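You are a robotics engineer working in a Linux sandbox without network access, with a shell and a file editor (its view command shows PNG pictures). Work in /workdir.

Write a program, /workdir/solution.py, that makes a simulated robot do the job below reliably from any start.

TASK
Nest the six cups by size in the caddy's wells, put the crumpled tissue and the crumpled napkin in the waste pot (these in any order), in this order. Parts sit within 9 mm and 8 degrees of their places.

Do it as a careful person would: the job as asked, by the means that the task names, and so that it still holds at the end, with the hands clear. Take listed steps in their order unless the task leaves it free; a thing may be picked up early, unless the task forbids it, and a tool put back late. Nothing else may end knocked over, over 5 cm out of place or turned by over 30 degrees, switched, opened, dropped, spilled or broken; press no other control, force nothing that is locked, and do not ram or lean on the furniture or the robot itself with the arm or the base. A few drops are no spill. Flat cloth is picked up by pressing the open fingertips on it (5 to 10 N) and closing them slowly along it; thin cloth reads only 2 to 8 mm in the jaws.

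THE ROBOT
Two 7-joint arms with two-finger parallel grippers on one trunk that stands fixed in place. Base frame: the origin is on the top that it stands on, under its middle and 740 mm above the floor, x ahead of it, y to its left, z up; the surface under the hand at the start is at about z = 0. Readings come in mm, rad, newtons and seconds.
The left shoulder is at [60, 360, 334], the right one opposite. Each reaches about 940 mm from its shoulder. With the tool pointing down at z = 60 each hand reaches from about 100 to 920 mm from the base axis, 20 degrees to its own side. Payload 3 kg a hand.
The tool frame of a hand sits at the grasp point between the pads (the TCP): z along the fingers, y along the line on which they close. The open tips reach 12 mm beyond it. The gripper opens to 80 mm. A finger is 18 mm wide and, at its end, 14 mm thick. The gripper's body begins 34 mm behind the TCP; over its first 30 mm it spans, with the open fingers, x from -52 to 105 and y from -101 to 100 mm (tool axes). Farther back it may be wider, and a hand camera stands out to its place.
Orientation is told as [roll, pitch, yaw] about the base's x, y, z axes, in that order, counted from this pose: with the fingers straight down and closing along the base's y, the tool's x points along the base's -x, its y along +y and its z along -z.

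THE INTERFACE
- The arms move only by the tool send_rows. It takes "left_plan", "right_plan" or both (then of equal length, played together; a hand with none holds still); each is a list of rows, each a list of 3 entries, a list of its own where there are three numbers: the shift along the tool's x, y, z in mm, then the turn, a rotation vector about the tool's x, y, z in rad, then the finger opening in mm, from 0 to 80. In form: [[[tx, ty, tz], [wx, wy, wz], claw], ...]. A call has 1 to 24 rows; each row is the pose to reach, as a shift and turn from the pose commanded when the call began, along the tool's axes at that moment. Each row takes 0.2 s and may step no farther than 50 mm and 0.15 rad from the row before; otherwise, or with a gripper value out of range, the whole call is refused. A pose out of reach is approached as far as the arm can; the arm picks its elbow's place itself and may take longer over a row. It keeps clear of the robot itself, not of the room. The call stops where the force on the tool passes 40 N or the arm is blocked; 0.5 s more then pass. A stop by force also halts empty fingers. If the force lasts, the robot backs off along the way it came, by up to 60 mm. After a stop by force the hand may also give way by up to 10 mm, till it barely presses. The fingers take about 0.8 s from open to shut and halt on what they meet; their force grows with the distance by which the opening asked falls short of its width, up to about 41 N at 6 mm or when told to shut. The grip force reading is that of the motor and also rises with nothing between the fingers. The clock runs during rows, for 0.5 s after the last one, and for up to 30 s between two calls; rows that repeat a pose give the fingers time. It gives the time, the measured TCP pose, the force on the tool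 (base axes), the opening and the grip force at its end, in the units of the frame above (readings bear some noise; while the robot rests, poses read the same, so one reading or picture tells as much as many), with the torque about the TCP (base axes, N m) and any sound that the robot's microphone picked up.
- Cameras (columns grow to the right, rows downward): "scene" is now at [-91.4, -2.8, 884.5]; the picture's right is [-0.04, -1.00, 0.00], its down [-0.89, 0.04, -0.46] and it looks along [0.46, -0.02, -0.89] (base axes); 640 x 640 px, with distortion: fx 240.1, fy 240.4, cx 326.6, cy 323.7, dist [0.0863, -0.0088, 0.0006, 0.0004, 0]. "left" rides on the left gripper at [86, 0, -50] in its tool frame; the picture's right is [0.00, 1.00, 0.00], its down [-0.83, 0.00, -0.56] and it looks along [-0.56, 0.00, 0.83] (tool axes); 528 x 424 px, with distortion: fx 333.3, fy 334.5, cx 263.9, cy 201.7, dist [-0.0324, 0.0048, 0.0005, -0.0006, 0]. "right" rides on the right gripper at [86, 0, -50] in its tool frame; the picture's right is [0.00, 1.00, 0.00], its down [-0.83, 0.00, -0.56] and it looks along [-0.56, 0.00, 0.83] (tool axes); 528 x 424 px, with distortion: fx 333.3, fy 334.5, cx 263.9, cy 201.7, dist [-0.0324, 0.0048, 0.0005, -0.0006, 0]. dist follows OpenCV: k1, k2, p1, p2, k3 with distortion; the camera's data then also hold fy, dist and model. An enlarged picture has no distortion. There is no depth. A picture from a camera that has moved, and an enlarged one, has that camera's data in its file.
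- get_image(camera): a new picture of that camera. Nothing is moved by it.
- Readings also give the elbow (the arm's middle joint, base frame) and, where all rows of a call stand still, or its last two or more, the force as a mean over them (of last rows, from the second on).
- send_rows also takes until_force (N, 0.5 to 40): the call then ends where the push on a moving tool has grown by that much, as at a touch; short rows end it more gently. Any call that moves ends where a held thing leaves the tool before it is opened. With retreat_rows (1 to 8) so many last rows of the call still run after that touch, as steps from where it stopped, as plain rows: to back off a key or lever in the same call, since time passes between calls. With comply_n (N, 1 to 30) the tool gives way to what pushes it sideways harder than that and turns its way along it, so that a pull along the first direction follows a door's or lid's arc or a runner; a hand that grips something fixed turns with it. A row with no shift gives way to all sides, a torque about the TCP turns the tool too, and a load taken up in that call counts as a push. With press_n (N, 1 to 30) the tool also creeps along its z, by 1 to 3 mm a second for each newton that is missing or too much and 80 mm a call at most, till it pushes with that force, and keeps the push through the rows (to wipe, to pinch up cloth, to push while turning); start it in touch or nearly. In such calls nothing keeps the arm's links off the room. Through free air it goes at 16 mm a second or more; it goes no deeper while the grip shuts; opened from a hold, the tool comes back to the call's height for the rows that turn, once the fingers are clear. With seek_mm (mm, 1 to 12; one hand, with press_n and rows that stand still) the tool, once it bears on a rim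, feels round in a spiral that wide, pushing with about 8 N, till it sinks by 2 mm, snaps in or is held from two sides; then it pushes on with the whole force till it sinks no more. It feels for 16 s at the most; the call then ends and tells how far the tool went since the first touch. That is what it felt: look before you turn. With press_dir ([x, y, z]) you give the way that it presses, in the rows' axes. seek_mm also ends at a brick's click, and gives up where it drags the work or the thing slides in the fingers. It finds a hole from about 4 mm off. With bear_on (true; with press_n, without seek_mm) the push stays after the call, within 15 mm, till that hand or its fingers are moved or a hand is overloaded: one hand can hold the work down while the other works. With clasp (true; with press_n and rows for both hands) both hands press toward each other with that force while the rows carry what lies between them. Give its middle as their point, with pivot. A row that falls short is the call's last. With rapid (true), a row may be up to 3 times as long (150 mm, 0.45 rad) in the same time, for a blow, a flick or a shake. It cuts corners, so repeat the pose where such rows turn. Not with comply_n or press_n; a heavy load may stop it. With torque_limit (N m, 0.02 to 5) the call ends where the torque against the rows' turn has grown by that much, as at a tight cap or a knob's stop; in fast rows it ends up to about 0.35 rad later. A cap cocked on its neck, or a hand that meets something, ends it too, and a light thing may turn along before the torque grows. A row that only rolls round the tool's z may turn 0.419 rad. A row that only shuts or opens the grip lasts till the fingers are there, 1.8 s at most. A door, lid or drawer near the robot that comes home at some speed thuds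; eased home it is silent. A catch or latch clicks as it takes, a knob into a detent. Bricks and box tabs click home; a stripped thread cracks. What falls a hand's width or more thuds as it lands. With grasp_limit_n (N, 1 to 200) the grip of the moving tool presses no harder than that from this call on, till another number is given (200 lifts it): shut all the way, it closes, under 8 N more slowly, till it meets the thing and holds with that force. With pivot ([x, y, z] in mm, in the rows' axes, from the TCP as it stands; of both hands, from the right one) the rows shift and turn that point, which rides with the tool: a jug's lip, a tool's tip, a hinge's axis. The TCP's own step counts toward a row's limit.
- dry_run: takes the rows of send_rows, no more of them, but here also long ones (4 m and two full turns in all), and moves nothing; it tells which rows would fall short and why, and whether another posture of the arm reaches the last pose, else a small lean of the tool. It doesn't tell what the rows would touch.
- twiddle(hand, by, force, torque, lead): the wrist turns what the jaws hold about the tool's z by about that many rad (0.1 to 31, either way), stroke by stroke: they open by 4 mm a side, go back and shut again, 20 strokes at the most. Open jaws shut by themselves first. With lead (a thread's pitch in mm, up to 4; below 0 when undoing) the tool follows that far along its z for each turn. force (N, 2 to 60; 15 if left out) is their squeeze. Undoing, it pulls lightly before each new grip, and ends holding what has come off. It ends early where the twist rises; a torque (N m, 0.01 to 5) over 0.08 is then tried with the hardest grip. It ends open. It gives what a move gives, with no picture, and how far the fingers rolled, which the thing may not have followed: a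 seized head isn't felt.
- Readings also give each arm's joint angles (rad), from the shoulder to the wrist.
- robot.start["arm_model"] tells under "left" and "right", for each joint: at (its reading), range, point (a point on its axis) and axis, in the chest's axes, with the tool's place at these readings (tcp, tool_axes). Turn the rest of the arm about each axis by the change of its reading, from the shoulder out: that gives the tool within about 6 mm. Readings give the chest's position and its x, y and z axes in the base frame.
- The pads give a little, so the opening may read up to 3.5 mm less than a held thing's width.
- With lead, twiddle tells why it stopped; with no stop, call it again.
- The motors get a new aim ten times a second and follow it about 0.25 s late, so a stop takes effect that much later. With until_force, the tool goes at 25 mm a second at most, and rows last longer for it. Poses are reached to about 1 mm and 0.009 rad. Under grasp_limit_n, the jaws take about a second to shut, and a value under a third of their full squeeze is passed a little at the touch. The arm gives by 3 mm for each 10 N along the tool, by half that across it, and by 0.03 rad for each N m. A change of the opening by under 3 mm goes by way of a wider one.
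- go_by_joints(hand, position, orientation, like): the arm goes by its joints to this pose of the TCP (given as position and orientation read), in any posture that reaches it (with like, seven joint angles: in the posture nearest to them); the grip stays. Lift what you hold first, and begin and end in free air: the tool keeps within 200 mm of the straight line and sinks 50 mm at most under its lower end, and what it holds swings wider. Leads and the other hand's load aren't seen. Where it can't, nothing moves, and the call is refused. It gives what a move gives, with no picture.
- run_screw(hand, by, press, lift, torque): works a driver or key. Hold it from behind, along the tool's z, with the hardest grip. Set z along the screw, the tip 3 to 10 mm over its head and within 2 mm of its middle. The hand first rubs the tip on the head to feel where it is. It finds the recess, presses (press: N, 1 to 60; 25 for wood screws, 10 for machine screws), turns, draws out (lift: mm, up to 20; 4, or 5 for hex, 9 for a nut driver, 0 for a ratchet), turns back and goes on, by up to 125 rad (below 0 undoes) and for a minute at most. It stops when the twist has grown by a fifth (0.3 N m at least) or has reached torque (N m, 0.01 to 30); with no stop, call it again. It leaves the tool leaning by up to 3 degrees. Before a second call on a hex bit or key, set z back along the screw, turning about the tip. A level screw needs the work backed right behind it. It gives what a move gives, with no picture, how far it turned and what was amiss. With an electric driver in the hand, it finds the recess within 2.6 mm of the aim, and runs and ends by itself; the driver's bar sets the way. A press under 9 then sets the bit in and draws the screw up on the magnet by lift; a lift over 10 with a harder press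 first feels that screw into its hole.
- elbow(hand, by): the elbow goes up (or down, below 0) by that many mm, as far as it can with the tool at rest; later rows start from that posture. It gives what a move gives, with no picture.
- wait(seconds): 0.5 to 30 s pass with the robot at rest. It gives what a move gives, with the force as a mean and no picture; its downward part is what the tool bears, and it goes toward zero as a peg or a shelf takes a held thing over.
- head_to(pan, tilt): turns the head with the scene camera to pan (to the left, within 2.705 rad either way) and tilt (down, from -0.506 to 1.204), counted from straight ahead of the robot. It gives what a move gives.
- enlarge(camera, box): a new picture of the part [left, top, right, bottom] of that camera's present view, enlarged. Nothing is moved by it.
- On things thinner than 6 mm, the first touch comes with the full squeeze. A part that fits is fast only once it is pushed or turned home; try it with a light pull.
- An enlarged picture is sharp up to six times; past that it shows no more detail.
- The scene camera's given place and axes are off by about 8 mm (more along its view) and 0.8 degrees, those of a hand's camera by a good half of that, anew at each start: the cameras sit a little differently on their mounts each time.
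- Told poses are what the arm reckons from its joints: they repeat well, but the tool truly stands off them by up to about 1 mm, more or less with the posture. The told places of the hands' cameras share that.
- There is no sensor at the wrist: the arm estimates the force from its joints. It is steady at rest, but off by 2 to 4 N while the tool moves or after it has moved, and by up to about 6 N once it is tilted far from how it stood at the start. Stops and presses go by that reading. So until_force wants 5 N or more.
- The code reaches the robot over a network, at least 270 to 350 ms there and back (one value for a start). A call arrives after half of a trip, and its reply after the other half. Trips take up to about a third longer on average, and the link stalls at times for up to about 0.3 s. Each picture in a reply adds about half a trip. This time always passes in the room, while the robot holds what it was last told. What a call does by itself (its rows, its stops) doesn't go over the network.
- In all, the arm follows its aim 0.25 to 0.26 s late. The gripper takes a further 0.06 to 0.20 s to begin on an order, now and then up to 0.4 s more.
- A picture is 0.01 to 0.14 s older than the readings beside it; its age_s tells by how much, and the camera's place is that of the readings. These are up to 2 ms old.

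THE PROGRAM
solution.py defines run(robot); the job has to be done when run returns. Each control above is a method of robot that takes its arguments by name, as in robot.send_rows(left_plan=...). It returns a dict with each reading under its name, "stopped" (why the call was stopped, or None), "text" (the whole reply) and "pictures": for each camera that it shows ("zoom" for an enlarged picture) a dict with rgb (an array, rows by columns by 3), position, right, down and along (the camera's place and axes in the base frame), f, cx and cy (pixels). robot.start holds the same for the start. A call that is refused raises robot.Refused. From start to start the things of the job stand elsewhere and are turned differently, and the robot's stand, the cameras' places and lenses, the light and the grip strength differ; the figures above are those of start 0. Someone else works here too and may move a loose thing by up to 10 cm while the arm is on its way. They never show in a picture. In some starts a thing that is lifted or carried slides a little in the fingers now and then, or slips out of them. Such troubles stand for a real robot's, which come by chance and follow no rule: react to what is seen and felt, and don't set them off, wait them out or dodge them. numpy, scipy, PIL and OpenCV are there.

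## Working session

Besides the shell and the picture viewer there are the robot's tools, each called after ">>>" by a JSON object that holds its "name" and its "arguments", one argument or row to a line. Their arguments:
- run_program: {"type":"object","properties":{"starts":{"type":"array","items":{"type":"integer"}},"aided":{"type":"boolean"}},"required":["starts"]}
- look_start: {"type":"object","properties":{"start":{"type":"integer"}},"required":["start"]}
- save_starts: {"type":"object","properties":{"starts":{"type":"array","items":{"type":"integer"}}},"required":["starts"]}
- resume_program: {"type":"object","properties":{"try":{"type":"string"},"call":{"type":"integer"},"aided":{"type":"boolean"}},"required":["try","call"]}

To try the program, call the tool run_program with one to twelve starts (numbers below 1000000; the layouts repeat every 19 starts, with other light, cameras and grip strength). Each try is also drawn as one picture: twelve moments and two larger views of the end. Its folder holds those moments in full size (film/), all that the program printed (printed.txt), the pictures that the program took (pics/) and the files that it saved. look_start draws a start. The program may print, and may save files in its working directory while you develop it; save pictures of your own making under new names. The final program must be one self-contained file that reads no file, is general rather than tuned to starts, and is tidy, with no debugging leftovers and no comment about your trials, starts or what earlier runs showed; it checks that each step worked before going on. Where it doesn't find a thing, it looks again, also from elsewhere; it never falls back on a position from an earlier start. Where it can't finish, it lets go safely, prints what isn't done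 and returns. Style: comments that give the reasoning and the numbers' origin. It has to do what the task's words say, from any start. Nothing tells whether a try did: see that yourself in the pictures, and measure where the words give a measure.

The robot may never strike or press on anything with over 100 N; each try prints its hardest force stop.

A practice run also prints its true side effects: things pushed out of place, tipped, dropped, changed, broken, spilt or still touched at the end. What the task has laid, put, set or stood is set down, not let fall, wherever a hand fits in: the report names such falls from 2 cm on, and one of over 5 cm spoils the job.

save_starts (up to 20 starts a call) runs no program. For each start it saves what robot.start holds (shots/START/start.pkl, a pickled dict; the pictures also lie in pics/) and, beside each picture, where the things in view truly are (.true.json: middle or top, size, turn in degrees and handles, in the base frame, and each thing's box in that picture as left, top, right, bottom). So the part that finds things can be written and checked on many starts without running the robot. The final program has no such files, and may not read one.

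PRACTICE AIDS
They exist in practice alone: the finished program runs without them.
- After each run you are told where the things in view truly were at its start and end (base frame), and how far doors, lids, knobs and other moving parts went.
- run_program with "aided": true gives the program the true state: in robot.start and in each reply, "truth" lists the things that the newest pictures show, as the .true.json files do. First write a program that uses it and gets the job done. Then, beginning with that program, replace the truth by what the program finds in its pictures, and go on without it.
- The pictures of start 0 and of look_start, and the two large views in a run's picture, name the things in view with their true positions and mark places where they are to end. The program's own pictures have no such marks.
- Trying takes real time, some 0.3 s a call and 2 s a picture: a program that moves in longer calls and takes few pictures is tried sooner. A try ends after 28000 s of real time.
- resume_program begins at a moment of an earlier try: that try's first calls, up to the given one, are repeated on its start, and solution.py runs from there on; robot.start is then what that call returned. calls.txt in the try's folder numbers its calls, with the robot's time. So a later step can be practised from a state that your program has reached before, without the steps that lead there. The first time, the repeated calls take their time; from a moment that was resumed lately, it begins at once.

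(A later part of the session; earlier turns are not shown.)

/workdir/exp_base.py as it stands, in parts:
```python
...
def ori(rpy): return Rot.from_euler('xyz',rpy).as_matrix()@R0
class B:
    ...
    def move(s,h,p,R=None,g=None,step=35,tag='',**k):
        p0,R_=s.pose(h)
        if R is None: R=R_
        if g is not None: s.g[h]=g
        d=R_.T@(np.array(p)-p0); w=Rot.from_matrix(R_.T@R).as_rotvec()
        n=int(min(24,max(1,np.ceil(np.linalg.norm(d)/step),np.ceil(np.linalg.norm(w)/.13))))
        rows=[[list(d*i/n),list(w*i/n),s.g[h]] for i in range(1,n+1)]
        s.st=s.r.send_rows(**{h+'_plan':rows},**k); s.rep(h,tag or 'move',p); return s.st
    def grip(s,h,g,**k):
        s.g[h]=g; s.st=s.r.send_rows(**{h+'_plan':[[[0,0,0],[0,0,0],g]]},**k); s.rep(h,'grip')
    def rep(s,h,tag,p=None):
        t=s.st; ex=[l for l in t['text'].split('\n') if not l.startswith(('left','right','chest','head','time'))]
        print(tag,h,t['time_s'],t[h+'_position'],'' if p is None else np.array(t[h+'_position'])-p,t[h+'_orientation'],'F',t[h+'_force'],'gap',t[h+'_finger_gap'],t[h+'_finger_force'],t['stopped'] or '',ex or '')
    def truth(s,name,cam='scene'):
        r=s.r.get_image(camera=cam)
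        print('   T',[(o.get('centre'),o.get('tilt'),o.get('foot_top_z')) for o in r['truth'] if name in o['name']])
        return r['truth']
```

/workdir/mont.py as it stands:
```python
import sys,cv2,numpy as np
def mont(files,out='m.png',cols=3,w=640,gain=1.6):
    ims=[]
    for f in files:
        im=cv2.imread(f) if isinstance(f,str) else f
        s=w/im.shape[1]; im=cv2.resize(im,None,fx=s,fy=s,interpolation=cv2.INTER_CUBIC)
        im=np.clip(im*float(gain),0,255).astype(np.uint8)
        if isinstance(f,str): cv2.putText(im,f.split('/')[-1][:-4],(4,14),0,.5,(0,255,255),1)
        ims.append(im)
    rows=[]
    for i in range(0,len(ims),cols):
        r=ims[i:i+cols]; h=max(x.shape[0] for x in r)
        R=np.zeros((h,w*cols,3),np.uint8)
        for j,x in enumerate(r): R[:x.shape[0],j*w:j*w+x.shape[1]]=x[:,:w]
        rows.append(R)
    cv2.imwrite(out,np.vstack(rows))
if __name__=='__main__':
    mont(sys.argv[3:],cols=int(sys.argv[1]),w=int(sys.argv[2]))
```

>>> {"name": "run_program", "arguments": {
  "starts": [0],
  "aided": true
}}

```text
start 0: the program ran to its end; ended at 175 s after 108 calls; force stops 2, the hardest at 40 N; side effects: none; picture: runs/003_start0/film.png
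truly, at the start (base frame, mm): cup caddy middle [268.0, 17.0, 35.0], turned -105.0 degrees; small used cup middle [232.0, -232.0, 34.0], turned 120.0 degrees; small used cup middle [483.0, 203.0, 34.0], turned -9.0 degrees; small used cup middle [417.0, -82.0, 34.0], turned -69.0 degrees; large used cup middle [273.0, 249.0, 78.0], turned 168.0 degrees; large used cup middle [445.0, 329.0, 78.0], turned 38.0 degrees; large used cup middle [427.0, -258.0, 78.0], turned -11.0 degrees; crumpled tissue middle [282.0, -323.0, 14.0], turned 74.0 degrees; waste pot top [247.0, -61.0, 14.0], turned -105.0 degrees; crumpled napkin middle [263.0, 416.0, 12.0], turned -51.0 degrees
truly, at the end (base frame, mm): cup caddy middle [268.0, 17.0, 35.0], turned -105.0 degrees; small used cup middle [232.0, -232.0, 34.0], turned 120.0 degrees; small used cup middle [535.0, 279.0, 34.0], turned -5.0 degrees; small used cup middle [278.0, 290.0, 189.0], turned -72.0 degrees; large used cup middle [273.0, 249.0, 78.0], turned 168.0 degrees; large used cup middle [287.0, 94.0, 92.0], turned 37.0 degrees; large used cup middle [390.0, -101.0, 38.0], turned -134.0 degrees; crumpled tissue middle [282.0, -323.0, 14.0], turned 74.0 degrees; waste pot top [247.0, -61.0, 14.0], turned -105.0 degrees
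e hardest at 40 N']
move right 151.1 [427.4, -301.0, 190.5] [0.4 1.  0.5] [0.0, 0.0, 0.002] F [-0.1, 2.7, -0.6] gap 40.0 0.1  ['stops so far: 2, the hardest at 40 N']
move right 152.9 [427.3, -302.7, 148.4] [ 0.3 -0.7 -0.6] [0.0, 0.0, 0.002] F [0.3, 1.5, -0.6] gap 40.0 0.0  ['stops so far: 2, the hardest at 40 N']
grip right 156.1 [427.6, -302.3, 150.0]  [0.012, -0.003, 0.002] F [0.9, -0.1, 2.7] gap 4.9 21.3  ['stops so far: 2, the hardest at 40 N']
   T [([273.0, 249.0, 78.0], 0, [0.0, 155.0]), ([287.0, 94.0, 92.0], 0, [14.0, 169.0]), ([427.0, -260.0, 78.0], 1, [-1.0, 157.0])]
move right 158.9 [425.8, -300.1, 358.6] [-1.2  1.9 -1.4] [-0.013, 0.002, 0.0] F [0.7, 1.0, -1.8] gap 4.1 16.7  ['stops so far: 2, the hardest at 40 N']
   T [([273.0, 249.0, 78.0], 0, [0.0, 155.0]), ([287.0, 94.0, 92.0], 0, [14.0, 169.0]), ([426.0, -269.0, 281.0], 9, [196.0, 366.0])]
move right 163.8 [290.1, 50.6, 361.0] [1.7 1.3 1. ] [0.002, 0.0, -0.002] F [-0.7, -0.3, 0.0] gap 4.1 17.1  ['stops so far: 2, the hardest at 40 N']
move right 164.8 [288.9, 49.1, 339.4] [ 0.5 -0.2 -0.6] [0.002, -0.001, -0.002] F [1.6, 2.4, 1.4] gap 4.1 16.4  ['stops so far: 2, the hardest at 40 N']
   T [([273.0, 249.0, 78.0], 0, [0.0, 155.0]), ([287.0, 94.0, 92.0], 0, [14.0, 169.0]), ([289.0, 81.0, 262.0], 8, [178.0, 347.0])]
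move right 168.0 [289.6, 49.1, 319.9] [  1.2  -0.2 149.9] [0.002, -0.001, -0.003] F [1.3, 1.8, 0.9] gap 4.1 17.6 stopped in row 3 (right hand): the force on the tool changed by as much as was asked; the commanded pose now lies on the row's line, as far along as the tool got ['stops so far: 2, the hardest at 40 N', "stopped in row 3 (right hand): the force on the tool changed by as much as was asked; the commanded pose now lies on the row's line, as far along as the tool got"]
   T [([273.0, 249.0, 78.0], 0, [0.0, 155.0]), ([288.0, 93.0, 90.0], 0, [13.0, 168.0]), ([289.0, 80.0, 242.0], 9, [157.0, 327.0])]
grip right 169.8 [289.5, 49.1, 319.9]  [0.002, -0.001, -0.002] F [0.5, 2.0, 0.3] gap 25.0 0.1  ['stops so far: 2, the hardest at 40 N']
move right 170.8 [287.6, 49.0, 300.4] [-0.8 -0.3  0.4] [0.002, -0.001, -0.003] F [0.3, 2.5, -1.6] gap 25.0 0.1  ['stops so far: 2, the hardest at 40 N']
   T [([273.0, 249.0, 78.0], 0, [0.0, 155.0]), ([288.0, 94.0, 92.0], 0, [14.0, 169.0]), ([288.0, 86.0, 243.0], 14, [154.0, 331.0])]
move right 174.6 [501.2, -299.6, 351.2] [1.2 0.4 1.2] [-0.004, -0.002, 0.0] F [-1.1, 2.4, -2.1] gap 80.1 0.0  ['heard: thud', 'stops so far: 2, the hardest at 40 N']
```

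```bash
cd /workdir; sed -e "s/\['stops so far[^]]*\]//" runs/003_start0/printed.txt | cut -c1-260 | head -102
```

```text
move left 1.5 [499.6, 400.4, 350.5] [-0.4  0.4  0.5] [-0.002, -0.002, 0.0] F [-1.3, 0.9, -2.6] gap 80.1 0.1  
move right 3.4 [499.2, -300.5, 350.3] [-0.8 -0.5  0.3] [0.003, -0.001, 0.002] F [1.5, 2.2, -0.4] gap 80.1 0.1  
move right 6.0 [417.5, -81.8, 228.8] [ 0.5  0.2 -1.2] [-0.005, 0.0, -0.002] F [0.2, 1.6, -0.7] gap 80.1 0.0  
move right 7.7 [417.2, -81.9, 100.3] [0.2 0.1 0.3] [0.002, 0.004, -0.002] F [1.3, 1.2, 1.8] gap 80.1 0.1  
move right 9.2 [417.6, -81.2, 68.4] [0.6 0.8 0.4] [0.002, -0.006, 0.007] F [1.6, 2.1, 2.3] gap 80.1 0.0  
grip right 12.3 [417.2, -82.0, 68.4]  [0.002, -0.005, 0.0] F [1.2, 1.8, -1.0] gap 51.3 3.3  
   T [([232.0, -232.0, 34.0], 0, [0.0, 68.0]), ([483.0, 203.0, 34.0], 0, [0.0, 68.0]), ([416.0, -82.0, 34.0], 0, [0.0, 68.0])]
move right 14.9 [416.9, -81.8, 229.5] [-0.1  0.2 -0.5] [0.0, -0.003, 0.0] F [-0.1, 1.2, -0.1] gap 46.9 6.4  
   T [([232.0, -232.0, 34.0], 0, [0.0, 68.0]), ([483.0, 203.0, 34.0], 0, [0.0, 68.0]), ([416.0, -82.0, 195.0], 0, [161.0, 229.0])]
move right 17.5 [268.0, 17.3, 230.7] [0.  0.3 0.7] [-0.007, 0.004, -0.262] F [2.4, 1.2, -1.1] gap 46.9 6.4  
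move right 18.9 [267.8, 16.8, 129.8] [-0.2 -0.2 -0.2] [0.002, 0.0, -0.258] F [-0.7, 0.3, -1.0] gap 46.8 6.3  
   T [([232.0, -232.0, 34.0], 0, [0.0, 68.0]), ([483.0, 203.0, 34.0], 0, [0.0, 68.0]), ([267.0, 17.0, 96.0], 1, [61.0, 130.0])]
move right 22.6 [268.5, 17.3, 82.5] [0.5 0.3 2.5] [0.002, 0.0, -0.256] F [-0.5, 1.4, 1.3] gap 45.6 7.3 stopped in row 5 (right hand): the force on the tool changed by as much as was asked; the commanded pose now lies on the row's line, as far along as the tool
   T [([232.0, -232.0, 34.0], 0, [0.0, 68.0]), ([483.0, 203.0, 34.0], 0, [0.0, 68.0]), ([267.0, 17.0, 48.0], 0, [14.0, 82.0])]
grip right 24.6 [268.5, 17.3, 82.5]  [0.004, 0.0, -0.256] F [-0.2, 1.7, -0.3] gap 80.1 0.0  
move right 26.6 [268.5, 16.6, 230.0] [ 0.5 -0.4  0. ] [-0.002, 0.003, -0.265] F [0.0, 4.4, -0.7] gap 80.1 0.1  
   T [([232.0, -232.0, 34.0], 0, [0.0, 68.0]), ([483.0, 203.0, 34.0], 0, [0.0, 68.0]), ([267.0, 18.0, 48.0], 0, [14.0, 82.0])]
move right 30.6 [499.9, -299.4, 350.3] [-0.1  0.6  0.3] [-0.001, -0.002, 0.005] F [-0.1, 1.7, 1.5] gap 80.1 0.1  
move left 32.8 [482.4, 202.1, 229.8] [-0.6 -0.9 -0.2] [0.002, 0.0, 0.002] F [-0.5, 0.1, -1.0] gap 80.1 0.1  
move left 34.6 [484.3, 202.7, 119.1] [ 1.3 -0.3 19.1] [0.005, 0.003, -0.002] F [-0.6, -0.5, -0.4] gap 80.1 0.0 stopped in row 4 (left hand): the force on the tool passed its limit at 40 N (the readings are from after the stop); the commanded pose is now the me
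move left 36.6 [485.6, 203.0, 97.8] [ 2.6  0.  29.8] [0.063, 0.0, 0.0] F [-0.8, 0.6, 0.1] gap 80.1 0.0 stopped in row 2 (left hand): the force on the tool passed its limit at 40 N (the readings are from after the stop); the commanded pose is now the measured o
grip left 42.4 [486.4, 203.0, 97.2]  [0.054, 0.002, 0.0] F [-1.4, 0.7, -0.5] gap 0.0 4.2  
   T [([232.0, -232.0, 34.0], 0, [0.0, 68.0]), ([535.0, 279.0, 34.0], 0, [0.0, 68.0]), ([267.0, 18.0, 48.0], 0, [14.0, 82.0])]
move left 44.7 [482.5, 202.9, 231.0] [-0.5 -0.1  1. ] [0.0, -0.004, -0.002] F [-1.1, 0.6, -2.3] gap 0.0 4.6  
   T [([232.0, -232.0, 34.0], 0, [0.0, 68.0]), ([535.0, 279.0, 34.0], 0, [0.0, 68.0]), ([267.0, 18.0, 48.0], 0, [14.0, 82.0])]
move left 48.1 [268.0, 16.2, 230.1] [ 0.  -0.8  0.1] [0.0, 0.0, -0.26] F [-1.5, -0.6, 0.1] gap 0.0 4.2  
move left 49.6 [268.1, 17.5, 155.2] [0.1 0.5 0.2] [-0.002, 0.002, -0.26] F [-1.7, -0.1, -0.9] gap 0.0 4.2  
   T [([232.0, -232.0, 34.0], 0, [0.0, 68.0]), ([535.0, 279.0, 34.0], 0, [0.0, 68.0]), ([267.0, 18.0, 48.0], 0, [14.0, 82.0])]
move left 53.9 [268.0, 17.0, 84.7] [ 0.   0.  -0.3] [-0.002, 0.002, -0.26] F [-1.5, 0.2, -1.5] gap 0.0 4.7  
   T [([232.0, -232.0, 34.0], 0, [0.0, 68.0]), ([535.0, 279.0, 34.0], 0, [0.0, 68.0]), ([267.0, 18.0, 48.0], 0, [14.0, 82.0])]
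grip left 60.4 [268.1, 17.0, 84.6]  [-0.002, 0.002, -0.26] F [-1.6, -0.2, -1.2] gap 26.4 0.2  
move left 62.2 [267.5, 17.2, 230.5] [-0.5  0.2  0.5] [0.0, -0.005, -0.255] F [-3.0, 2.1, -2.1] gap 26.4 0.1  
   T [([232.0, -232.0, 34.0], 0, [0.0, 68.0]), ([535.0, 279.0, 34.0], 0, [0.0, 68.0]), ([267.0, 17.0, 194.0], 1, [160.0, 229.0])]
move left 66.5 [501.8, 398.9, 351.0] [ 1.8 -1.1  1. ] [0.003, 0.002, -0.001] F [-2.0, -0.4, -1.3] gap 26.5 0.0  
move right 69.7 [247.8, -235.4, 238.0] [15.8 -3.4  8. ] [-0.005, 0.0, -0.946] F [0.9, 0.8, -2.0] gap 80.1 0.0  
move right 70.8 [247.8, -234.5, 235.8] [ 15.8  -2.5 135.8] [-0.007, 0.002, -0.946] F [-0.4, 1.2, -1.3] gap 80.1 0.0  
move right 72.4 [249.2, -233.5, 233.1] [ 17.2  -1.5 165.1] [-0.005, 0.002, -0.944] F [0.1, 1.2, -0.6] gap 80.1 0.1  
grip right 74.0 [249.1, -233.6, 233.1]  [-0.005, 0.002, -0.946] F [-0.1, 0.8, 0.2] gap 0.0 28.3  
   T [([232.0, -232.0, 34.0], 0, [0.0, 68.0]), ([535.0, 279.0, 34.0], 0, [0.0, 68.0]), ([501.0, 399.0, 314.0], 1, [279.0, 348.0])]
move right 75.6 [247.4, -233.5, 233.2] [15.4 -1.5  3.2] [-0.005, 0.002, -0.955] F [-0.4, 1.3, -0.7] gap 0.0 27.9  
   T [([232.0, -232.0, 34.0], 0, [0.0, 68.0]), ([535.0, 279.0, 34.0], 0, [0.0, 68.0]), ([501.0, 399.0, 314.0], 1, [279.0, 348.0])]
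move right 78.7 [266.2, 6.5, 229.1] [ -1.8 -10.5  -0.9] [-0.005, 0.007, -0.29] F [0.4, 1.8, 1.6] gap 0.0 27.8  
move right 79.9 [268.7, 17.7, 180.6] [0.7 0.7 0.6] [-0.003, -0.004, -0.262] F [1.2, 1.4, -0.6] gap 0.0 28.5  
   T [([232.0, -232.0, 34.0], 0, [0.0, 68.0]), ([535.0, 279.0, 34.0], 0, [0.0, 68.0]), ([501.0, 399.0, 314.0], 1, [279.0, 349.0])]
move right 84.9 [267.6, 16.6, 89.4] [-0.4 -0.4 -0.6] [0.002, -0.002, -0.257] F [-1.3, 2.8, -0.9] gap 0.0 27.8  
   T [([232.0, -232.0, 34.0], 0, [0.0, 68.0]), ([535.0, 279.0, 34.0], 0, [0.0, 68.0]), ([501.0, 399.0, 314.0], 1, [280.0, 349.0])]
grip right 87.4 [267.4, 16.5, 89.2]  [0.002, -0.002, -0.257] F [-1.7, 2.7, 1.2] gap 80.1 0.1  
move right 89.2 [268.5, 17.4, 230.4] [0.5 0.4 0.4] [0.003, -0.002, -0.257] F [0.1, 1.4, -2.5] gap 80.1 0.0  
   T [([232.0, -232.0, 34.0], 0, [0.0, 68.0]), ([535.0, 279.0, 34.0], 0, [0.0, 68.0]), ([501.0, 399.0, 314.0], 1, [279.0, 348.0])]
move right 93.1 [500.7, -300.8, 348.8] [ 0.7 -0.8 -1.2] [0.002, 0.005, 0.003] F [-0.5, 2.9, -0.1] gap 80.1 0.1  
move left 96.3 [277.2, 295.6, 253.1] [4.2 2.6 3.1] [-0.096, -0.002, -0.006] F [-1.1, 0.2, -2.2] gap 26.7 0.1  
move left 97.4 [277.6, 295.9, 250.2] [ 4.6  2.9 60.2] [-0.099, 0.0, -0.003] F [-0.6, 0.2, -0.7] gap 26.7 0.1  
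move left 99.0 [277.6, 295.9, 250.2] [  4.6   2.9 101.2] [-0.099, 0.0, -0.003] F [-0.6, 0.0, -0.7] gap 26.7 0.0  
grip left 101.4 [277.6, 295.7, 250.0]  [-0.099, 0.0, -0.003] F [-0.3, 0.0, -0.7] gap 0.0 0.1  
   T [([273.0, 249.0, 78.0], 0, [0.0, 155.0]), ([439.0, 334.0, 78.0], 0, [0.0, 155.0]), ([427.0, -258.0, 78.0], 0, [0.0, 155.0])]
move left 103.1 [277.6, 295.7, 250.0] [   4.6    2.7 -110. ] [-0.099, 0.0, -0.003] F [-0.4, 0.0, -0.6] gap 0.0 0.1  
   T [([273.0, 249.0, 78.0], 0, [0.0, 155.0]), ([439.0, 334.0, 78.0], 0, [0.0, 155.0]), ([427.0, -258.0, 78.0], 0, [0.0, 155.0])]
move left 105.7 [288.6, 137.4, 360.7] [0.2 0.1 0.7] [-0.098, 0.0, 0.0] F [-2.1, 0.7, -0.5] gap 0.0 0.1  
move left 107.6 [288.6, 136.9, 215.1] [ 0.2 -0.4  0.1] [-0.101, 0.003, 0.0] F [-0.3, -0.1, 0.6] gap 0.0 0.0  
   T [([273.0, 249.0, 78.0], 0, [0.0, 155.0]), ([439.0, 334.0, 78.0], 0, [0.0, 155.0]), ([427.0, -258.0, 78.0], 0, [0.0, 155.0])]
move left 111.8 [288.1, 136.7, 160.1] [-0.3 -0.6  0.1] [-0.101, 0.002, 0.0] F [-0.4, 0.3, -0.3] gap 0.0 0.0  
   T [([273.0, 249.0, 78.0], 0, [0.0, 155.0]), ([439.0, 334.0, 78.0], 0, [0.0, 155.0]), ([427.0, -258.0, 78.0], 0, [0.0, 155.0])]
grip left 113.6 [288.1, 136.7, 160.1]  [-0.101, 0.002, -0.002] F [-0.4, 0.4, -0.4] gap 25.0 0.0  
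move left 115.3 [287.7, 137.7, 300.0] [-0.7  0.4  0. ] [-0.103, -0.006, 0.007] F [-1.4, 0.4, -1.9] gap 25.0 0.0  
   T [([273.0, 249.0, 78.0], 0, [0.0, 155.0]), ([439.0, 334.0, 78.0], 0, [0.0, 155.0]), ([427.0, -258.0, 78.0], 0, [0.0, 155.0])]
move left 118.7 [501.8, 399.2, 349.0] [ 1.8 -0.8 -1. ] [0.0, 0.007, -0.009] F [0.4, 0.6, -0.1] gap 79.2 0.1  
move left 120.4 [444.8, 372.8, 249.1] [-0.2 -0.2 -0.9] [-0.099, -0.004, 0.008] F [-0.7, 0.3, -0.9] gap 62.1 0.0  
move left 121.9 [445.6, 372.8, 190.8] [ 0.6 -0.2  0.8] [-0.103, -0.004, -0.002] F [-0.2, 0.2, -0.9] gap 41.0 0.1  
move left 124.2 [444.5, 372.8, 149.0] [-0.5 -0.2  0. ] [-0.101, 0.006, -0.003] F [-1.1, 1.2, -1.0] gap 41.0 0.1  
grip left 125.7 [444.5, 372.8, 148.9]  [-0.101, 0.006, -0.003] F [-1.1, 1.0, -0.7] gap 1.7 40.2  
   T [([273.0, 249.0, 78.0], 0, [0.0, 155.0]), ([446.0, 331.0, 82.0], 2, [3.0, 161.0]), ([427.0, -258.0, 78.0], 0, [0.0, 155.0])]
move left 128.5 [444.1, 372.2, 360.3] [-0.9 -0.8  0.3] [-0.1, -0.002, 0.005] F [-1.5, 0.3, -0.9] gap 1.7 39.9  
   T [([273.0, 249.0, 78.0], 0, [0.0, 155.0]), ([446.0, 331.0, 293.0], 2, [213.0, 373.0]), ([427.0, -258.0, 78.0], 0, [0.0, 155.0])]
move left 131.8 [288.4, 137.9, 358.5] [-0.   0.6 -1.5] [-0.096, 0.003, 0.0] F [-1.3, -0.1, -1.4] gap 1.7 40.5  
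move left 132.9 [288.2, 138.1, 340.2] [-0.2  0.8  0.2] [-0.105, -0.005, 0.0] F [-1.5, 0.2, -0.5] gap 1.7 40.1  
   T [([273.0, 249.0, 78.0], 0, [0.0, 155.0]), ([291.0, 96.0, 274.0], 2, [194.0, 354.0]), ([427.0, -258.0, 78.0], 0, [0.0, 155.0])]
move left 141.1 [288.3, 137.8, 193.8] [-0.1  0.5 28.8] [-0.096, -0.005, 0.0] F [-1.8, -0.5, -0.3] gap 1.7 39.8 stopped in row 16 (left hand): the force on the tool changed by as much as was asked; the commanded pose now lies on the row's line, as far along as 
   T [([273.0, 249.0, 78.0], 0, [0.0, 155.0]), ([290.0, 97.0, 127.0], 2, [47.0, 206.0]), ([427.0, -258.0, 78.0], 0, [0.0, 155.0])]
grip left 143.1 [288.5, 137.7, 193.8]  [-0.095, 0.004, 0.0] F [-1.9, -0.9, -1.4] gap 24.7 0.0  
move left 144.7 [288.4, 137.4, 300.4] [-0.   0.1  0.4] [-0.1, -0.003, 0.0] F [-0.6, 0.4, -1.8] gap 24.7 0.0  
   T [([273.0, 249.0, 78.0], 0, [0.0, 155.0]), ([287.0, 94.0, 92.0], 0, [14.0, 169.0]), ([427.0, -258.0, 78.0], 0, [0.0, 155.0])]
move left 148.1 [500.0, 399.6, 349.1] [ 0.  -0.4 -0.9] [-0.005, 0.004, 0.0] F [0.0, -0.2, -0.2] gap 80.1 0.1  
move right 149.8 [426.8, -302.6, 249.8] [-0.2 -0.6 -0.2] [0.0, 0.002, 0.002] F [0.0, 0.0, 1.6] gap 40.0 0.1  
move right 151.1 [427.4, -301.0, 190.5] [0.4 1.  0.5] [0.0, 0.0, 0.002] F [-0.1, 2.7, -0.6] gap 40.0 0.1  
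move right 152.9 [427.3, -302.7, 148.4] [ 0.3 -0.7 -0.6] [0.0, 0.0, 0.002] F [0.3, 1.5, -0.6] gap 40.0 0.0  
grip right 156.1 [427.6, -302.3, 150.0]  [0.012, -0.003, 0.002] F [0.9, -0.1, 2.7] gap 4.9 21.3  
   T [([273.0, 249.0, 78.0], 0, [0.0, 155.0]), ([287.0, 94.0, 92.0], 0, [14.0, 169.0]), ([427.0, -260.0, 78.0], 1, [-1.0, 157.0])]
move right 158.9 [425.8, -300.1, 358.6] [-1.2  1.9 -1.4] [-0.013, 0.002, 0.0] F [0.7, 1.0, -1.8] gap 4.1 16.7  
   T [([273.0, 249.0, 78.0], 0, [0.0, 155.0]), ([287.0, 94.0, 92.0], 0, [14.0, 169.0]), ([426.0, -269.0, 281.0], 9, [196.0, 366.0])]
move right 163.8 [290.1, 50.6, 361.0] [1.7 1.3 1. ] [0.002, 0.0, -0.002] F [-0.7, -0.3, 0.0] gap 4.1 17.1  
move right 164.8 [288.9, 49.1, 339.4] [ 0.5 -0.2 -0.6] [0.002, -0.001, -0.002] F [1.6, 2.4, 1.4] gap 4.1 16.4  
   T [([273.0, 249.0, 78.0], 0, [0.0, 155.0]), ([287.0, 94.0, 92.0], 0, [14.0, 169.0]), ([289.0, 81.0, 262.0], 8, [178.0, 347.0])]
move right 168.0 [289.6, 49.1, 319.9] [  1.2  -0.2 149.9] [0.002, -0.001, -0.003] F [1.3, 1.8, 0.9] gap 4.1 17.6 stopped in row 3 (right hand): the force on the tool changed by as much as was asked; the commanded pose now lies on the row's line, as far along a
   T [([273.0, 249.0, 78.0], 0, [0.0, 155.0]), ([288.0, 93.0, 90.0], 0, [13.0, 168.0]), ([289.0, 80.0, 242.0], 9, [157.0, 327.0])]
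grip right 169.8 [289.5, 49.1, 319.9]  [0.002, -0.001, -0.002] F [0.5, 2.0, 0.3] gap 25.0 0.1  
move right 170.8 [287.6, 49.0, 300.4] [-0.8 -0.3  0.4] [0.002, -0.001, -0.003] F [0.3, 2.5, -1.6] gap 25.0 0.1  
   T [([273.0, 249.0, 78.0], 0, [0.0, 155.0]), ([288.0, 94.0, 92.0], 0, [14.0, 169.0]), ([288.0, 86.0, 243.0], 14, [154.0, 331.0])]
move right 174.6 [501.2, -299.6, 351.2] [1.2 0.4 1.2] [-0.004, -0.002, 0.0] F [-1.1, 2.4, -2.1] gap 80.1 0.0  ['heard: thud', 'stops so far: 2, the hardest at 40 N']
```

```bash
cd /workdir/runs/003_start0/pics; ls *.png | tr '\n' ' '; python3 - <<'EOF'
import glob,sys
sys.path.insert(0,'/workdir')
import mont
f=sorted(glob.glob('*.png'))[3:]
print(list(enumerate(f)))
mont.mont([f[i] for i in (0,1,2,3,4,12,13,14,30,31,33,40)],out='/workdir/m.png',cols=4,w=460)
EOF
```

```text
000_left.png 000_right.png 000_scene.png 006_right.png 010_right.png 012_right.png 016_right.png 019_right.png 022_right.png 027_left.png 032_left.png 034_left.png 038_left.png 041_left.png 045_left.png 050_right.png 054_right.png 056_right.png 060_right.png 063_right.png 066_right.png 071_left.png 075_left.png 077_left.png 081_left.png 082_zoom.png 085_left.png 088_left.png 093_left.png 097_left.png 099_left.png 103_left.png 104_zoom.png 107_left.png 110_left.png 115_right.png 118_right.png 121_right.png 124_right.png 125_zoom.png 128_right.png 131_right.png 133_zoom.png [(0, '006_right.png'), (1, '010_right.png'), (2, '012_right.png'), (3, '016_right.png'), (4, '019_right.png'), (5, '022_right.png'), (6, '027_left.png'), (7, '032_left.png'), (8, '034_left.png'), (9, '038_left.png'), (10, '041_left.png'), (11, '045_left.png'), (12, '050_right.png'), (13, '054_right.png'), (14, '056_right.png'), (15, '060_right.png'), (16, '063_right.png'), (17, '066_right.png'),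 (18, '071_left.png'), (19, '075_left.png'), (20, '077_left.png'), (21, '081_left.png'), (22, '082_zoom.png'), (23, '085_left.png'), (24, '088_left.png'), (25, '093_left.png'), (26, '097_left.png'), (27, '099_left.png'), (28, '103_left.png'), (29, '104_zoom.png'), (30, '107_left.png'), (31, '110_left.png'), (32, '115_right.png'), (33, '118_right.png'), (34, '121_right.png'), (35, '124_right.png'), (36, '125_zoom.png'), (37, '128_right.png'), (38, '131_right.png'), (39, '133_zoom.png')]Traceback (most recent call last):
  File "<stdin>", line 6, in <module>
IndexError: list index out of range
```

View /workdir/m.png

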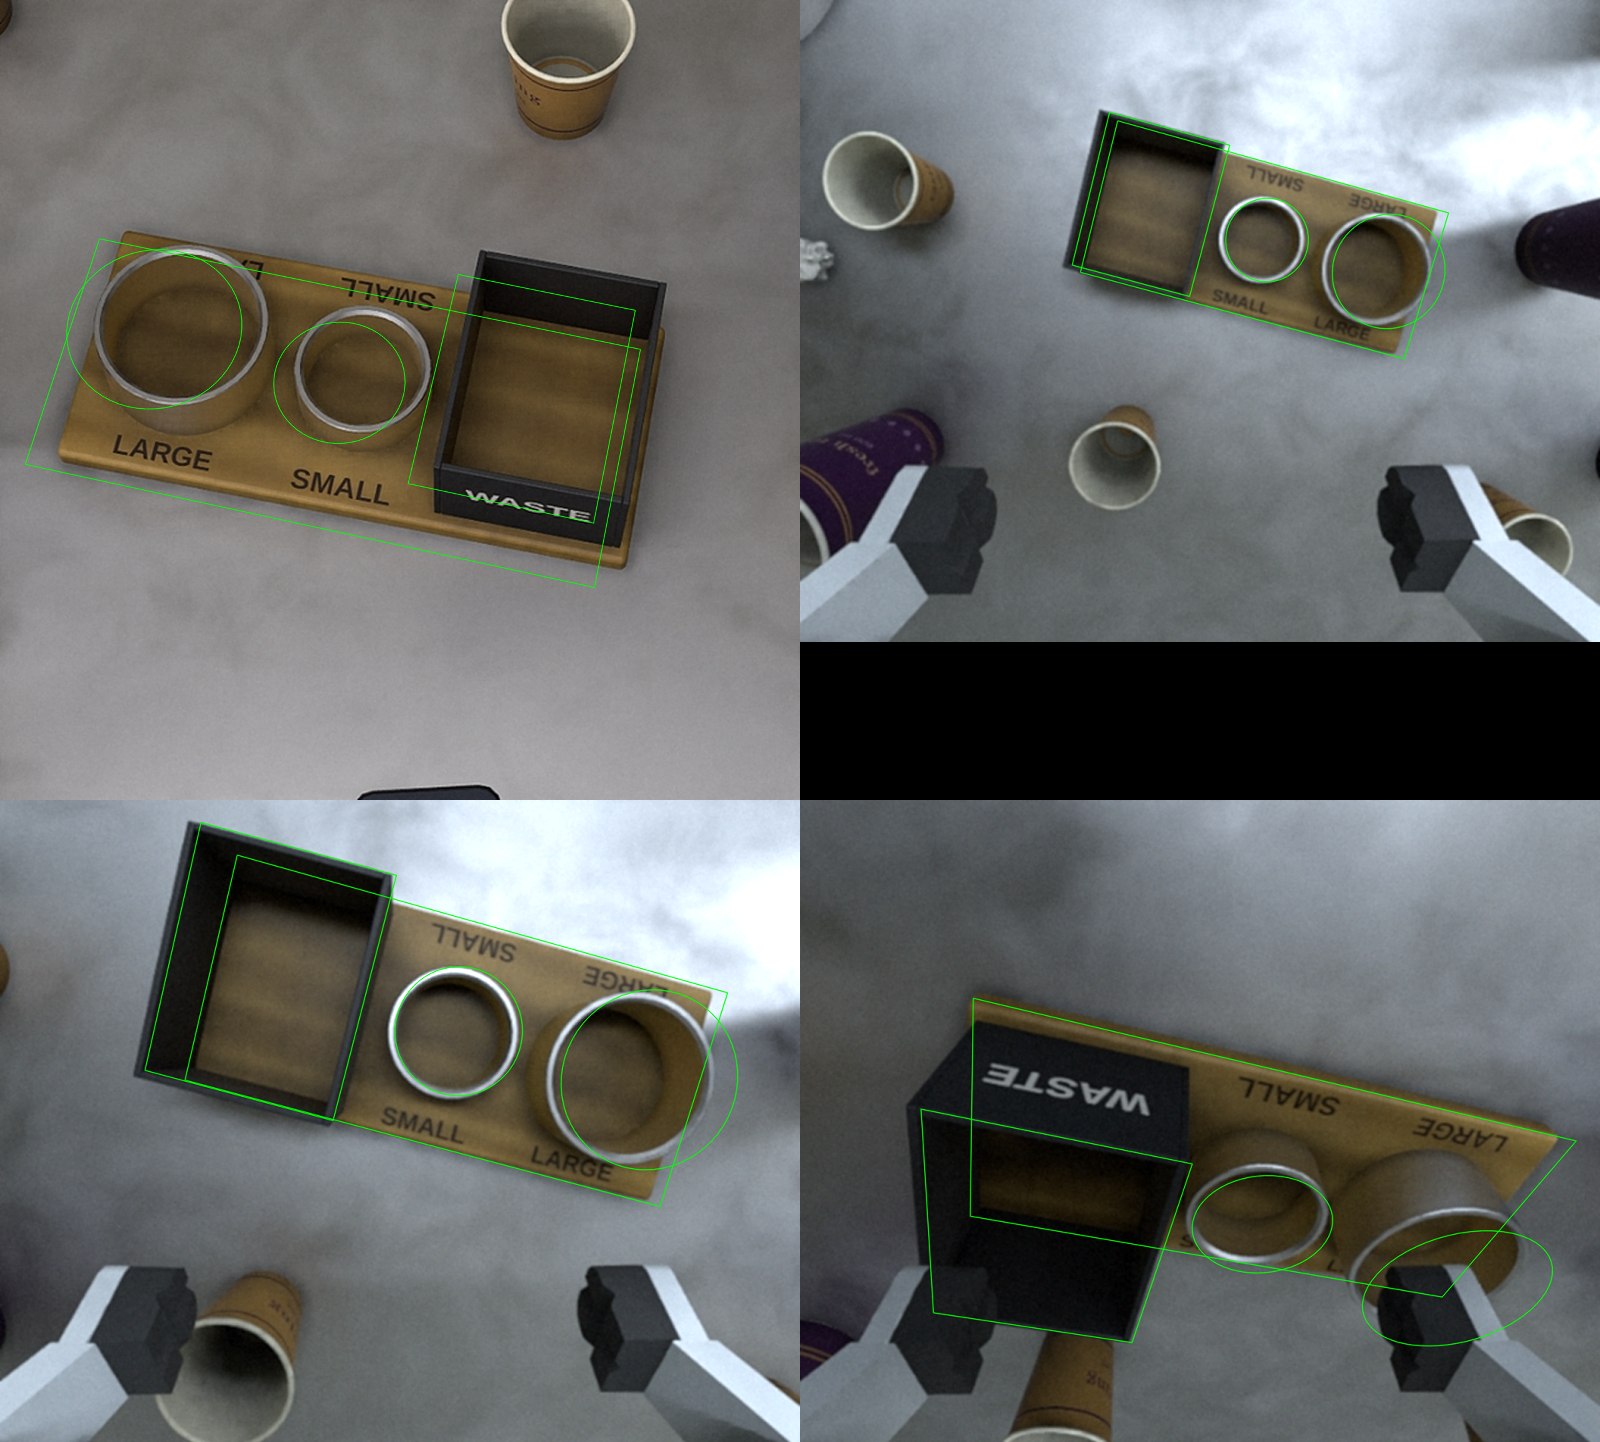

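```bash
cd /workdir/runs/003_start0/pics; python3 /workdir/mont.py 4 440 006_right.png 010_right.png 016_right.png 019_right.png 027_left.png 045_left.png 097_left.png 103_left.png && mv m.png /workdir
```

```text
(no output)
```

View /workdir/m.png

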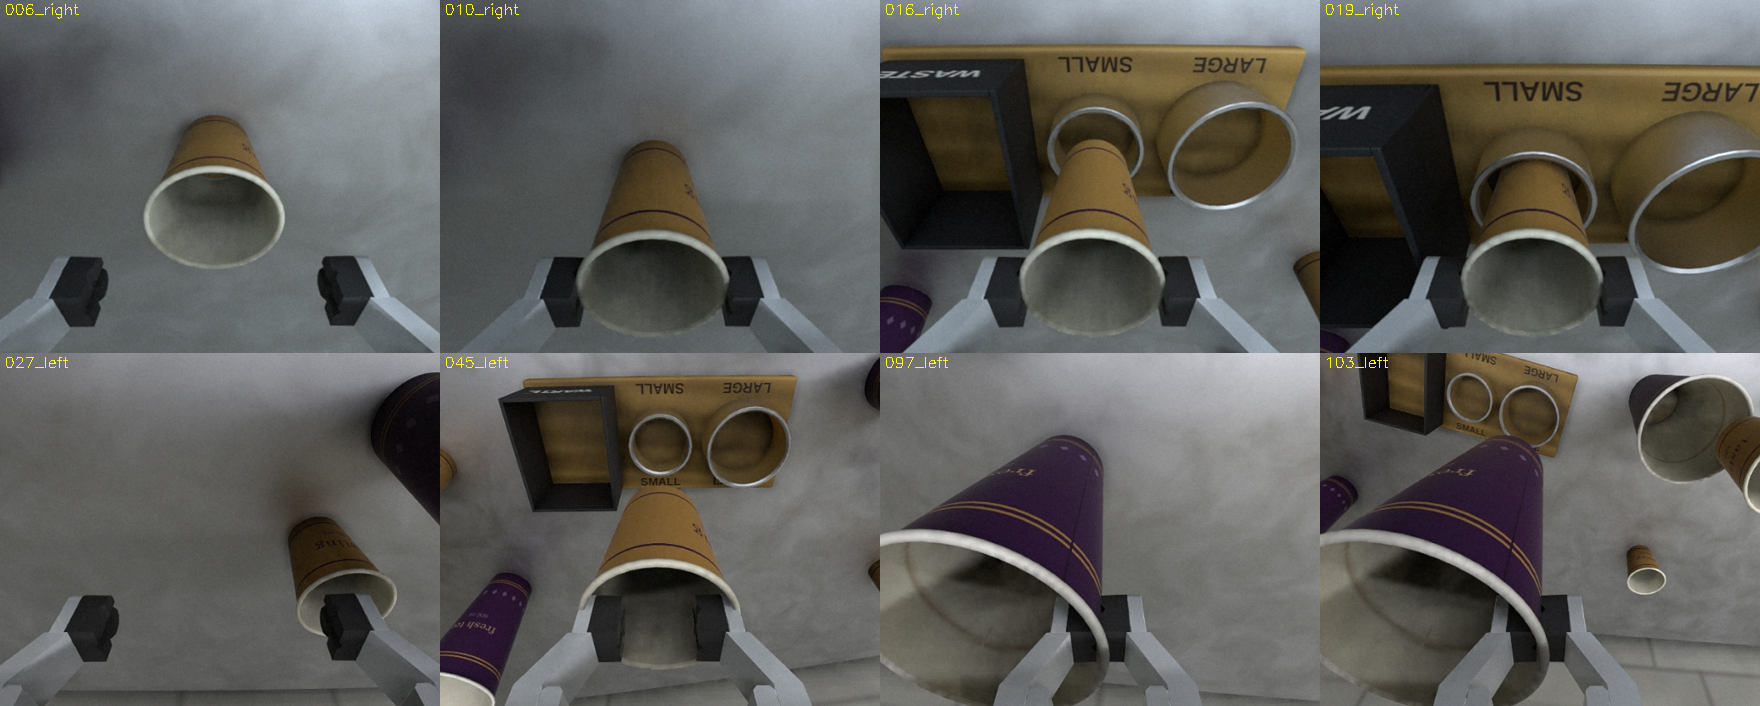

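```bash
cd /workdir; sed -i "s/if not l.startswith(('left','right','chest','head','time'))/if not l.startswith(('left','right','chest','head','time','stop'))/; s/t\['stopped'\] or ''/(t['stopped'] or '')[:70]/" exp_base.py; cat exp_base.py > solution.py; cat >> solution.py <<'EOF'
def run(robot):
    b=B(robot); T=robot.start['truth']
    def near(T,name,p):
        o=min([o for o in T if name in o['name']],key=lambda o:np.hypot(o['centre'][0]-p[0],o['centre'][1]-p[1])); return np.array(o['centre'][:2])
    cad=[o for o in T if 'caddy' in o['name']][0]; yaw=np.radians(cad['yaw']); u=np.array([np.cos(yaw),np.sin(yaw)]); c=np.array(cad['centre'][:2])
    S=c; L=c-79*u; P=c+81*u
    b.move('left',[500,450,350]); b.move('right',[500,-400,350])
    for i,(h,p,y,dz,g) in enumerate([('right',(599,18),0,2,28),('left',(395,-7),0,-3,28),('left',(246,-251),-1.57,-10,30)]):
        R=ori([0,0,y])
        b.move(h,[*p,250],R,g=0); p=near(b.truth('small',h),'small',p); b.move(h,[*p,110],R); b.move(h,[*(p+[3,2]),68+dz],R,step=15)
        b.grip(h,g); b.grip(h,g); b.truth('small',h)
        b.move(h,[*p,230],R); b.truth('small',h)
        R=ori([0,0,0])
        b.move(h,[*S,230],R); b.move(h,[*S,115+i*20],R); b.truth('small',h)
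        b.move(h,[*S,70+i*5+dz],R,until_force=6,step=10); b.truth('small',h)
        b.grip(h,0); b.move(h,[*S,230],R); b.truth('small',h)
        b.move(h,[500,450 if h=='left' else -400,350],ori([0,0,0]))
    for i,(h,p,y,dz,g) in enumerate([('left',(516,264),0,2,62),('left',(331,190),0,-4,62),('right',(417,-206),0,-12,62)]):
        R=ori([0,0,y])
        b.move(h,[*p,280],R,g=20); p=near(b.truth('large',h),'large',p); b.move(h,[*p,190],R); b.move(h,[*(p+[3,2]),155+dz],R,step=15)
        b.grip(h,g); b.grip(h,g); b.truth('large',h)
        b.move(h,[*p,380],R); b.truth('large',h)
        b.move(h,[*L,380],R); b.move(h,[*L,215 if i==0 else 350],R); b.truth('large',h)
        b.move(h,[*L,160+i*5+dz],R,until_force=6,step=10); b.truth('large',h)
        b.grip(h,20); b.move(h,[*L,300],R); b.truth('large',h)
        b.move(h,[500,450 if h=='left' else -400,350],ori([0,0,0]))
    robot.enlarge(camera='scene',box=[290,290,390,390])
EOF
```

```text
(no output)
```

>>> {"name": "run_program", "arguments": {
  "starts": [9],
  "aided": true
}}

```text
start 9: the program ran to its end; ended at 212 s after 111 calls; force stops 1, the hardest at 40 N; side effects: none; picture: runs/004_start9/film.png
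truly, at the start (base frame, mm): cup caddy middle [227.0, -39.0, 35.0], turned -94.0 degrees; small used cup middle [246.0, -251.0, 34.0], turned 82.0 degrees; small used cup middle [599.0, 18.0, 34.0], turned -10.0 degrees; small used cup middle [395.0, -7.0, 34.0], turned -177.0 degrees; large used cup middle [331.0, 190.0, 78.0], turned 168.0 degrees; large used cup middle [516.0, 264.0, 78.0], turned 152.0 degrees; large used cup middle [417.0, -206.0, 78.0], turned -99.0 degrees; crumpled tissue middle [378.0, -348.0, 14.0], turned 72.0 degrees; waste pot top [222.0, -119.0, 14.0], turned -94.0 degrees; crumpled napkin middle [366.0, 322.0, 12.0], turned 118.0 degrees
truly, at the end (base frame, mm): cup caddy middle [227.0, -39.0, 35.0], turned -94.0 degrees; small used cup middle [227.0, -39.0, 69.0], turned 173.0 degrees; small used cup middle [227.0, -39.0, 48.0], turned 5.0 degrees; small used cup middle [227.0, -39.0, 59.0], turned -150.0 degrees; large used cup middle [232.0, 39.0, 105.0], turned 171.0 degrees; large used cup middle [232.0, 39.0, 92.0], turned 153.0 degrees; large used cup middle [232.0, 39.0, 118.0], turned -99.0 degrees; crumpled tissue middle [378.0, -348.0, 14.0], turned 72.0 degrees; waste pot top [222.0, -120.0, 14.0], turned -94.0 degrees; crumpled napkin middle [366.0, 322.0, 12.0], turned 118.0 degrees
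.6 0.1  
move left 170.9 [232.3, 39.6, 300.5] [-0.2 -0.2  0.5] [0.0, 0.0, -0.003] F [-0.8, -0.2, -1.6] gap 19.6 0.1  
   T [([232.0, 40.0, 105.0], 0, [28.0, 183.0]), ([232.0, 40.0, 92.0], 0, [14.0, 169.0]), ([417.0, -206.0, 78.0], 0, [0.0, 155.0])]
move left 175.2 [500.6, 449.9, 350.1] [ 0.6 -0.1  0.1] [-0.002, 0.003, -0.004] F [-2.2, -0.4, 0.2] gap 19.6 0.1  
move right 177.5 [416.3, -206.1, 280.1] [-0.7 -0.1  0.1] [-0.005, 0.0, 0.0] F [1.8, 0.7, 0.0] gap 20.1 0.0  
   T [([232.0, 40.0, 105.0], 0, [28.0, 183.0]), ([232.0, 40.0, 92.0], 0, [14.0, 169.0]), ([417.0, -206.0, 78.0], 0, [0.0, 155.0])]
move right 179.6 [418.2, -206.2, 189.7] [ 1.2 -0.2 -0.3] [0.007, 0.0, 0.0] F [1.1, 1.7, -1.6] gap 20.1 0.1  
move right 181.3 [419.1, -203.2, 142.8] [-0.9  0.8 -0.2] [-0.002, 0.002, 0.002] F [1.4, 1.8, -1.6] gap 20.1 0.0  
grip right 187.1 [419.5, -203.3, 144.4]  [0.0, 0.0, 0.0] F [1.4, 1.3, 2.0] gap 46.4 0.1  
grip right 188.2 [419.5, -203.3, 144.5]  [0.0, 0.0, 0.0] F [1.4, 1.4, 2.0] gap 46.6 0.0  
   T [([232.0, 40.0, 105.0], 0, [28.0, 183.0]), ([232.0, 40.0, 92.0], 0, [14.0, 169.0]), ([418.0, -205.0, 78.0], 1, [-1.0, 156.0])]
move right 190.9 [416.8, -206.3, 379.0] [-0.2 -0.3 -1. ] [-0.002, 0.002, 0.0] F [2.2, 1.0, -3.0] gap 48.8 0.1  
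   T [([232.0, 40.0, 105.0], 0, [28.0, 183.0]), ([232.0, 40.0, 92.0], 0, [14.0, 169.0]), ([416.0, -206.0, 310.0], 0, [232.0, 388.0])]
move right 194.1 [232.3, 41.2, 378.9] [-0.2  1.4 -1.1] [-0.005, 0.0, 0.0] F [1.3, -0.2, -1.3] gap 49.0 0.1  
move right 195.1 [233.5, 39.4, 349.8] [ 1.  -0.4 -0.2] [0.007, 0.002, 0.002] F [1.2, 1.3, -0.9] gap 49.1 0.1  
   T [([232.0, 40.0, 105.0], 0, [28.0, 183.0]), ([232.0, 40.0, 92.0], 0, [14.0, 169.0]), ([233.0, 40.0, 281.0], 0, [203.0, 359.0])]
move right 203.3 [232.6, 39.4, 187.4] [ 0.1 -0.4 29.4] [-0.002, 0.002, 0.002] F [1.1, 1.2, -0.3] gap 49.8 0.0 stopped in row 18 (right hand): the force on the tool changed by as mu 
   T [([232.0, 39.0, 105.0], 0, [27.0, 183.0]), ([232.0, 39.0, 92.0], 0, [14.0, 169.0]), ([232.0, 39.0, 118.0], 0, [40.0, 196.0])]
grip right 205.4 [232.6, 39.5, 187.3]  [-0.002, -0.003, 0.0] F [1.6, 1.3, -1.6] gap 20.1 0.0  
move right 207.1 [232.0, 39.4, 299.7] [-0.5 -0.4 -0.3] [-0.002, -0.005, 0.0] F [0.4, 0.5, -1.3] gap 20.1 0.0  
   T [([232.0, 39.0, 105.0], 0, [27.0, 182.0]), ([232.0, 39.0, 92.0], 0, [14.0, 169.0]), ([232.0, 39.0, 118.0], 0, [41.0, 196.0])]
move right 211.6 [499.8, -400.4, 348.2] [-0.2 -0.4 -1.8] [0.002, 0.002, -0.002] F [1.3, 0.7, -2.0] gap 20.1 0.1
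```

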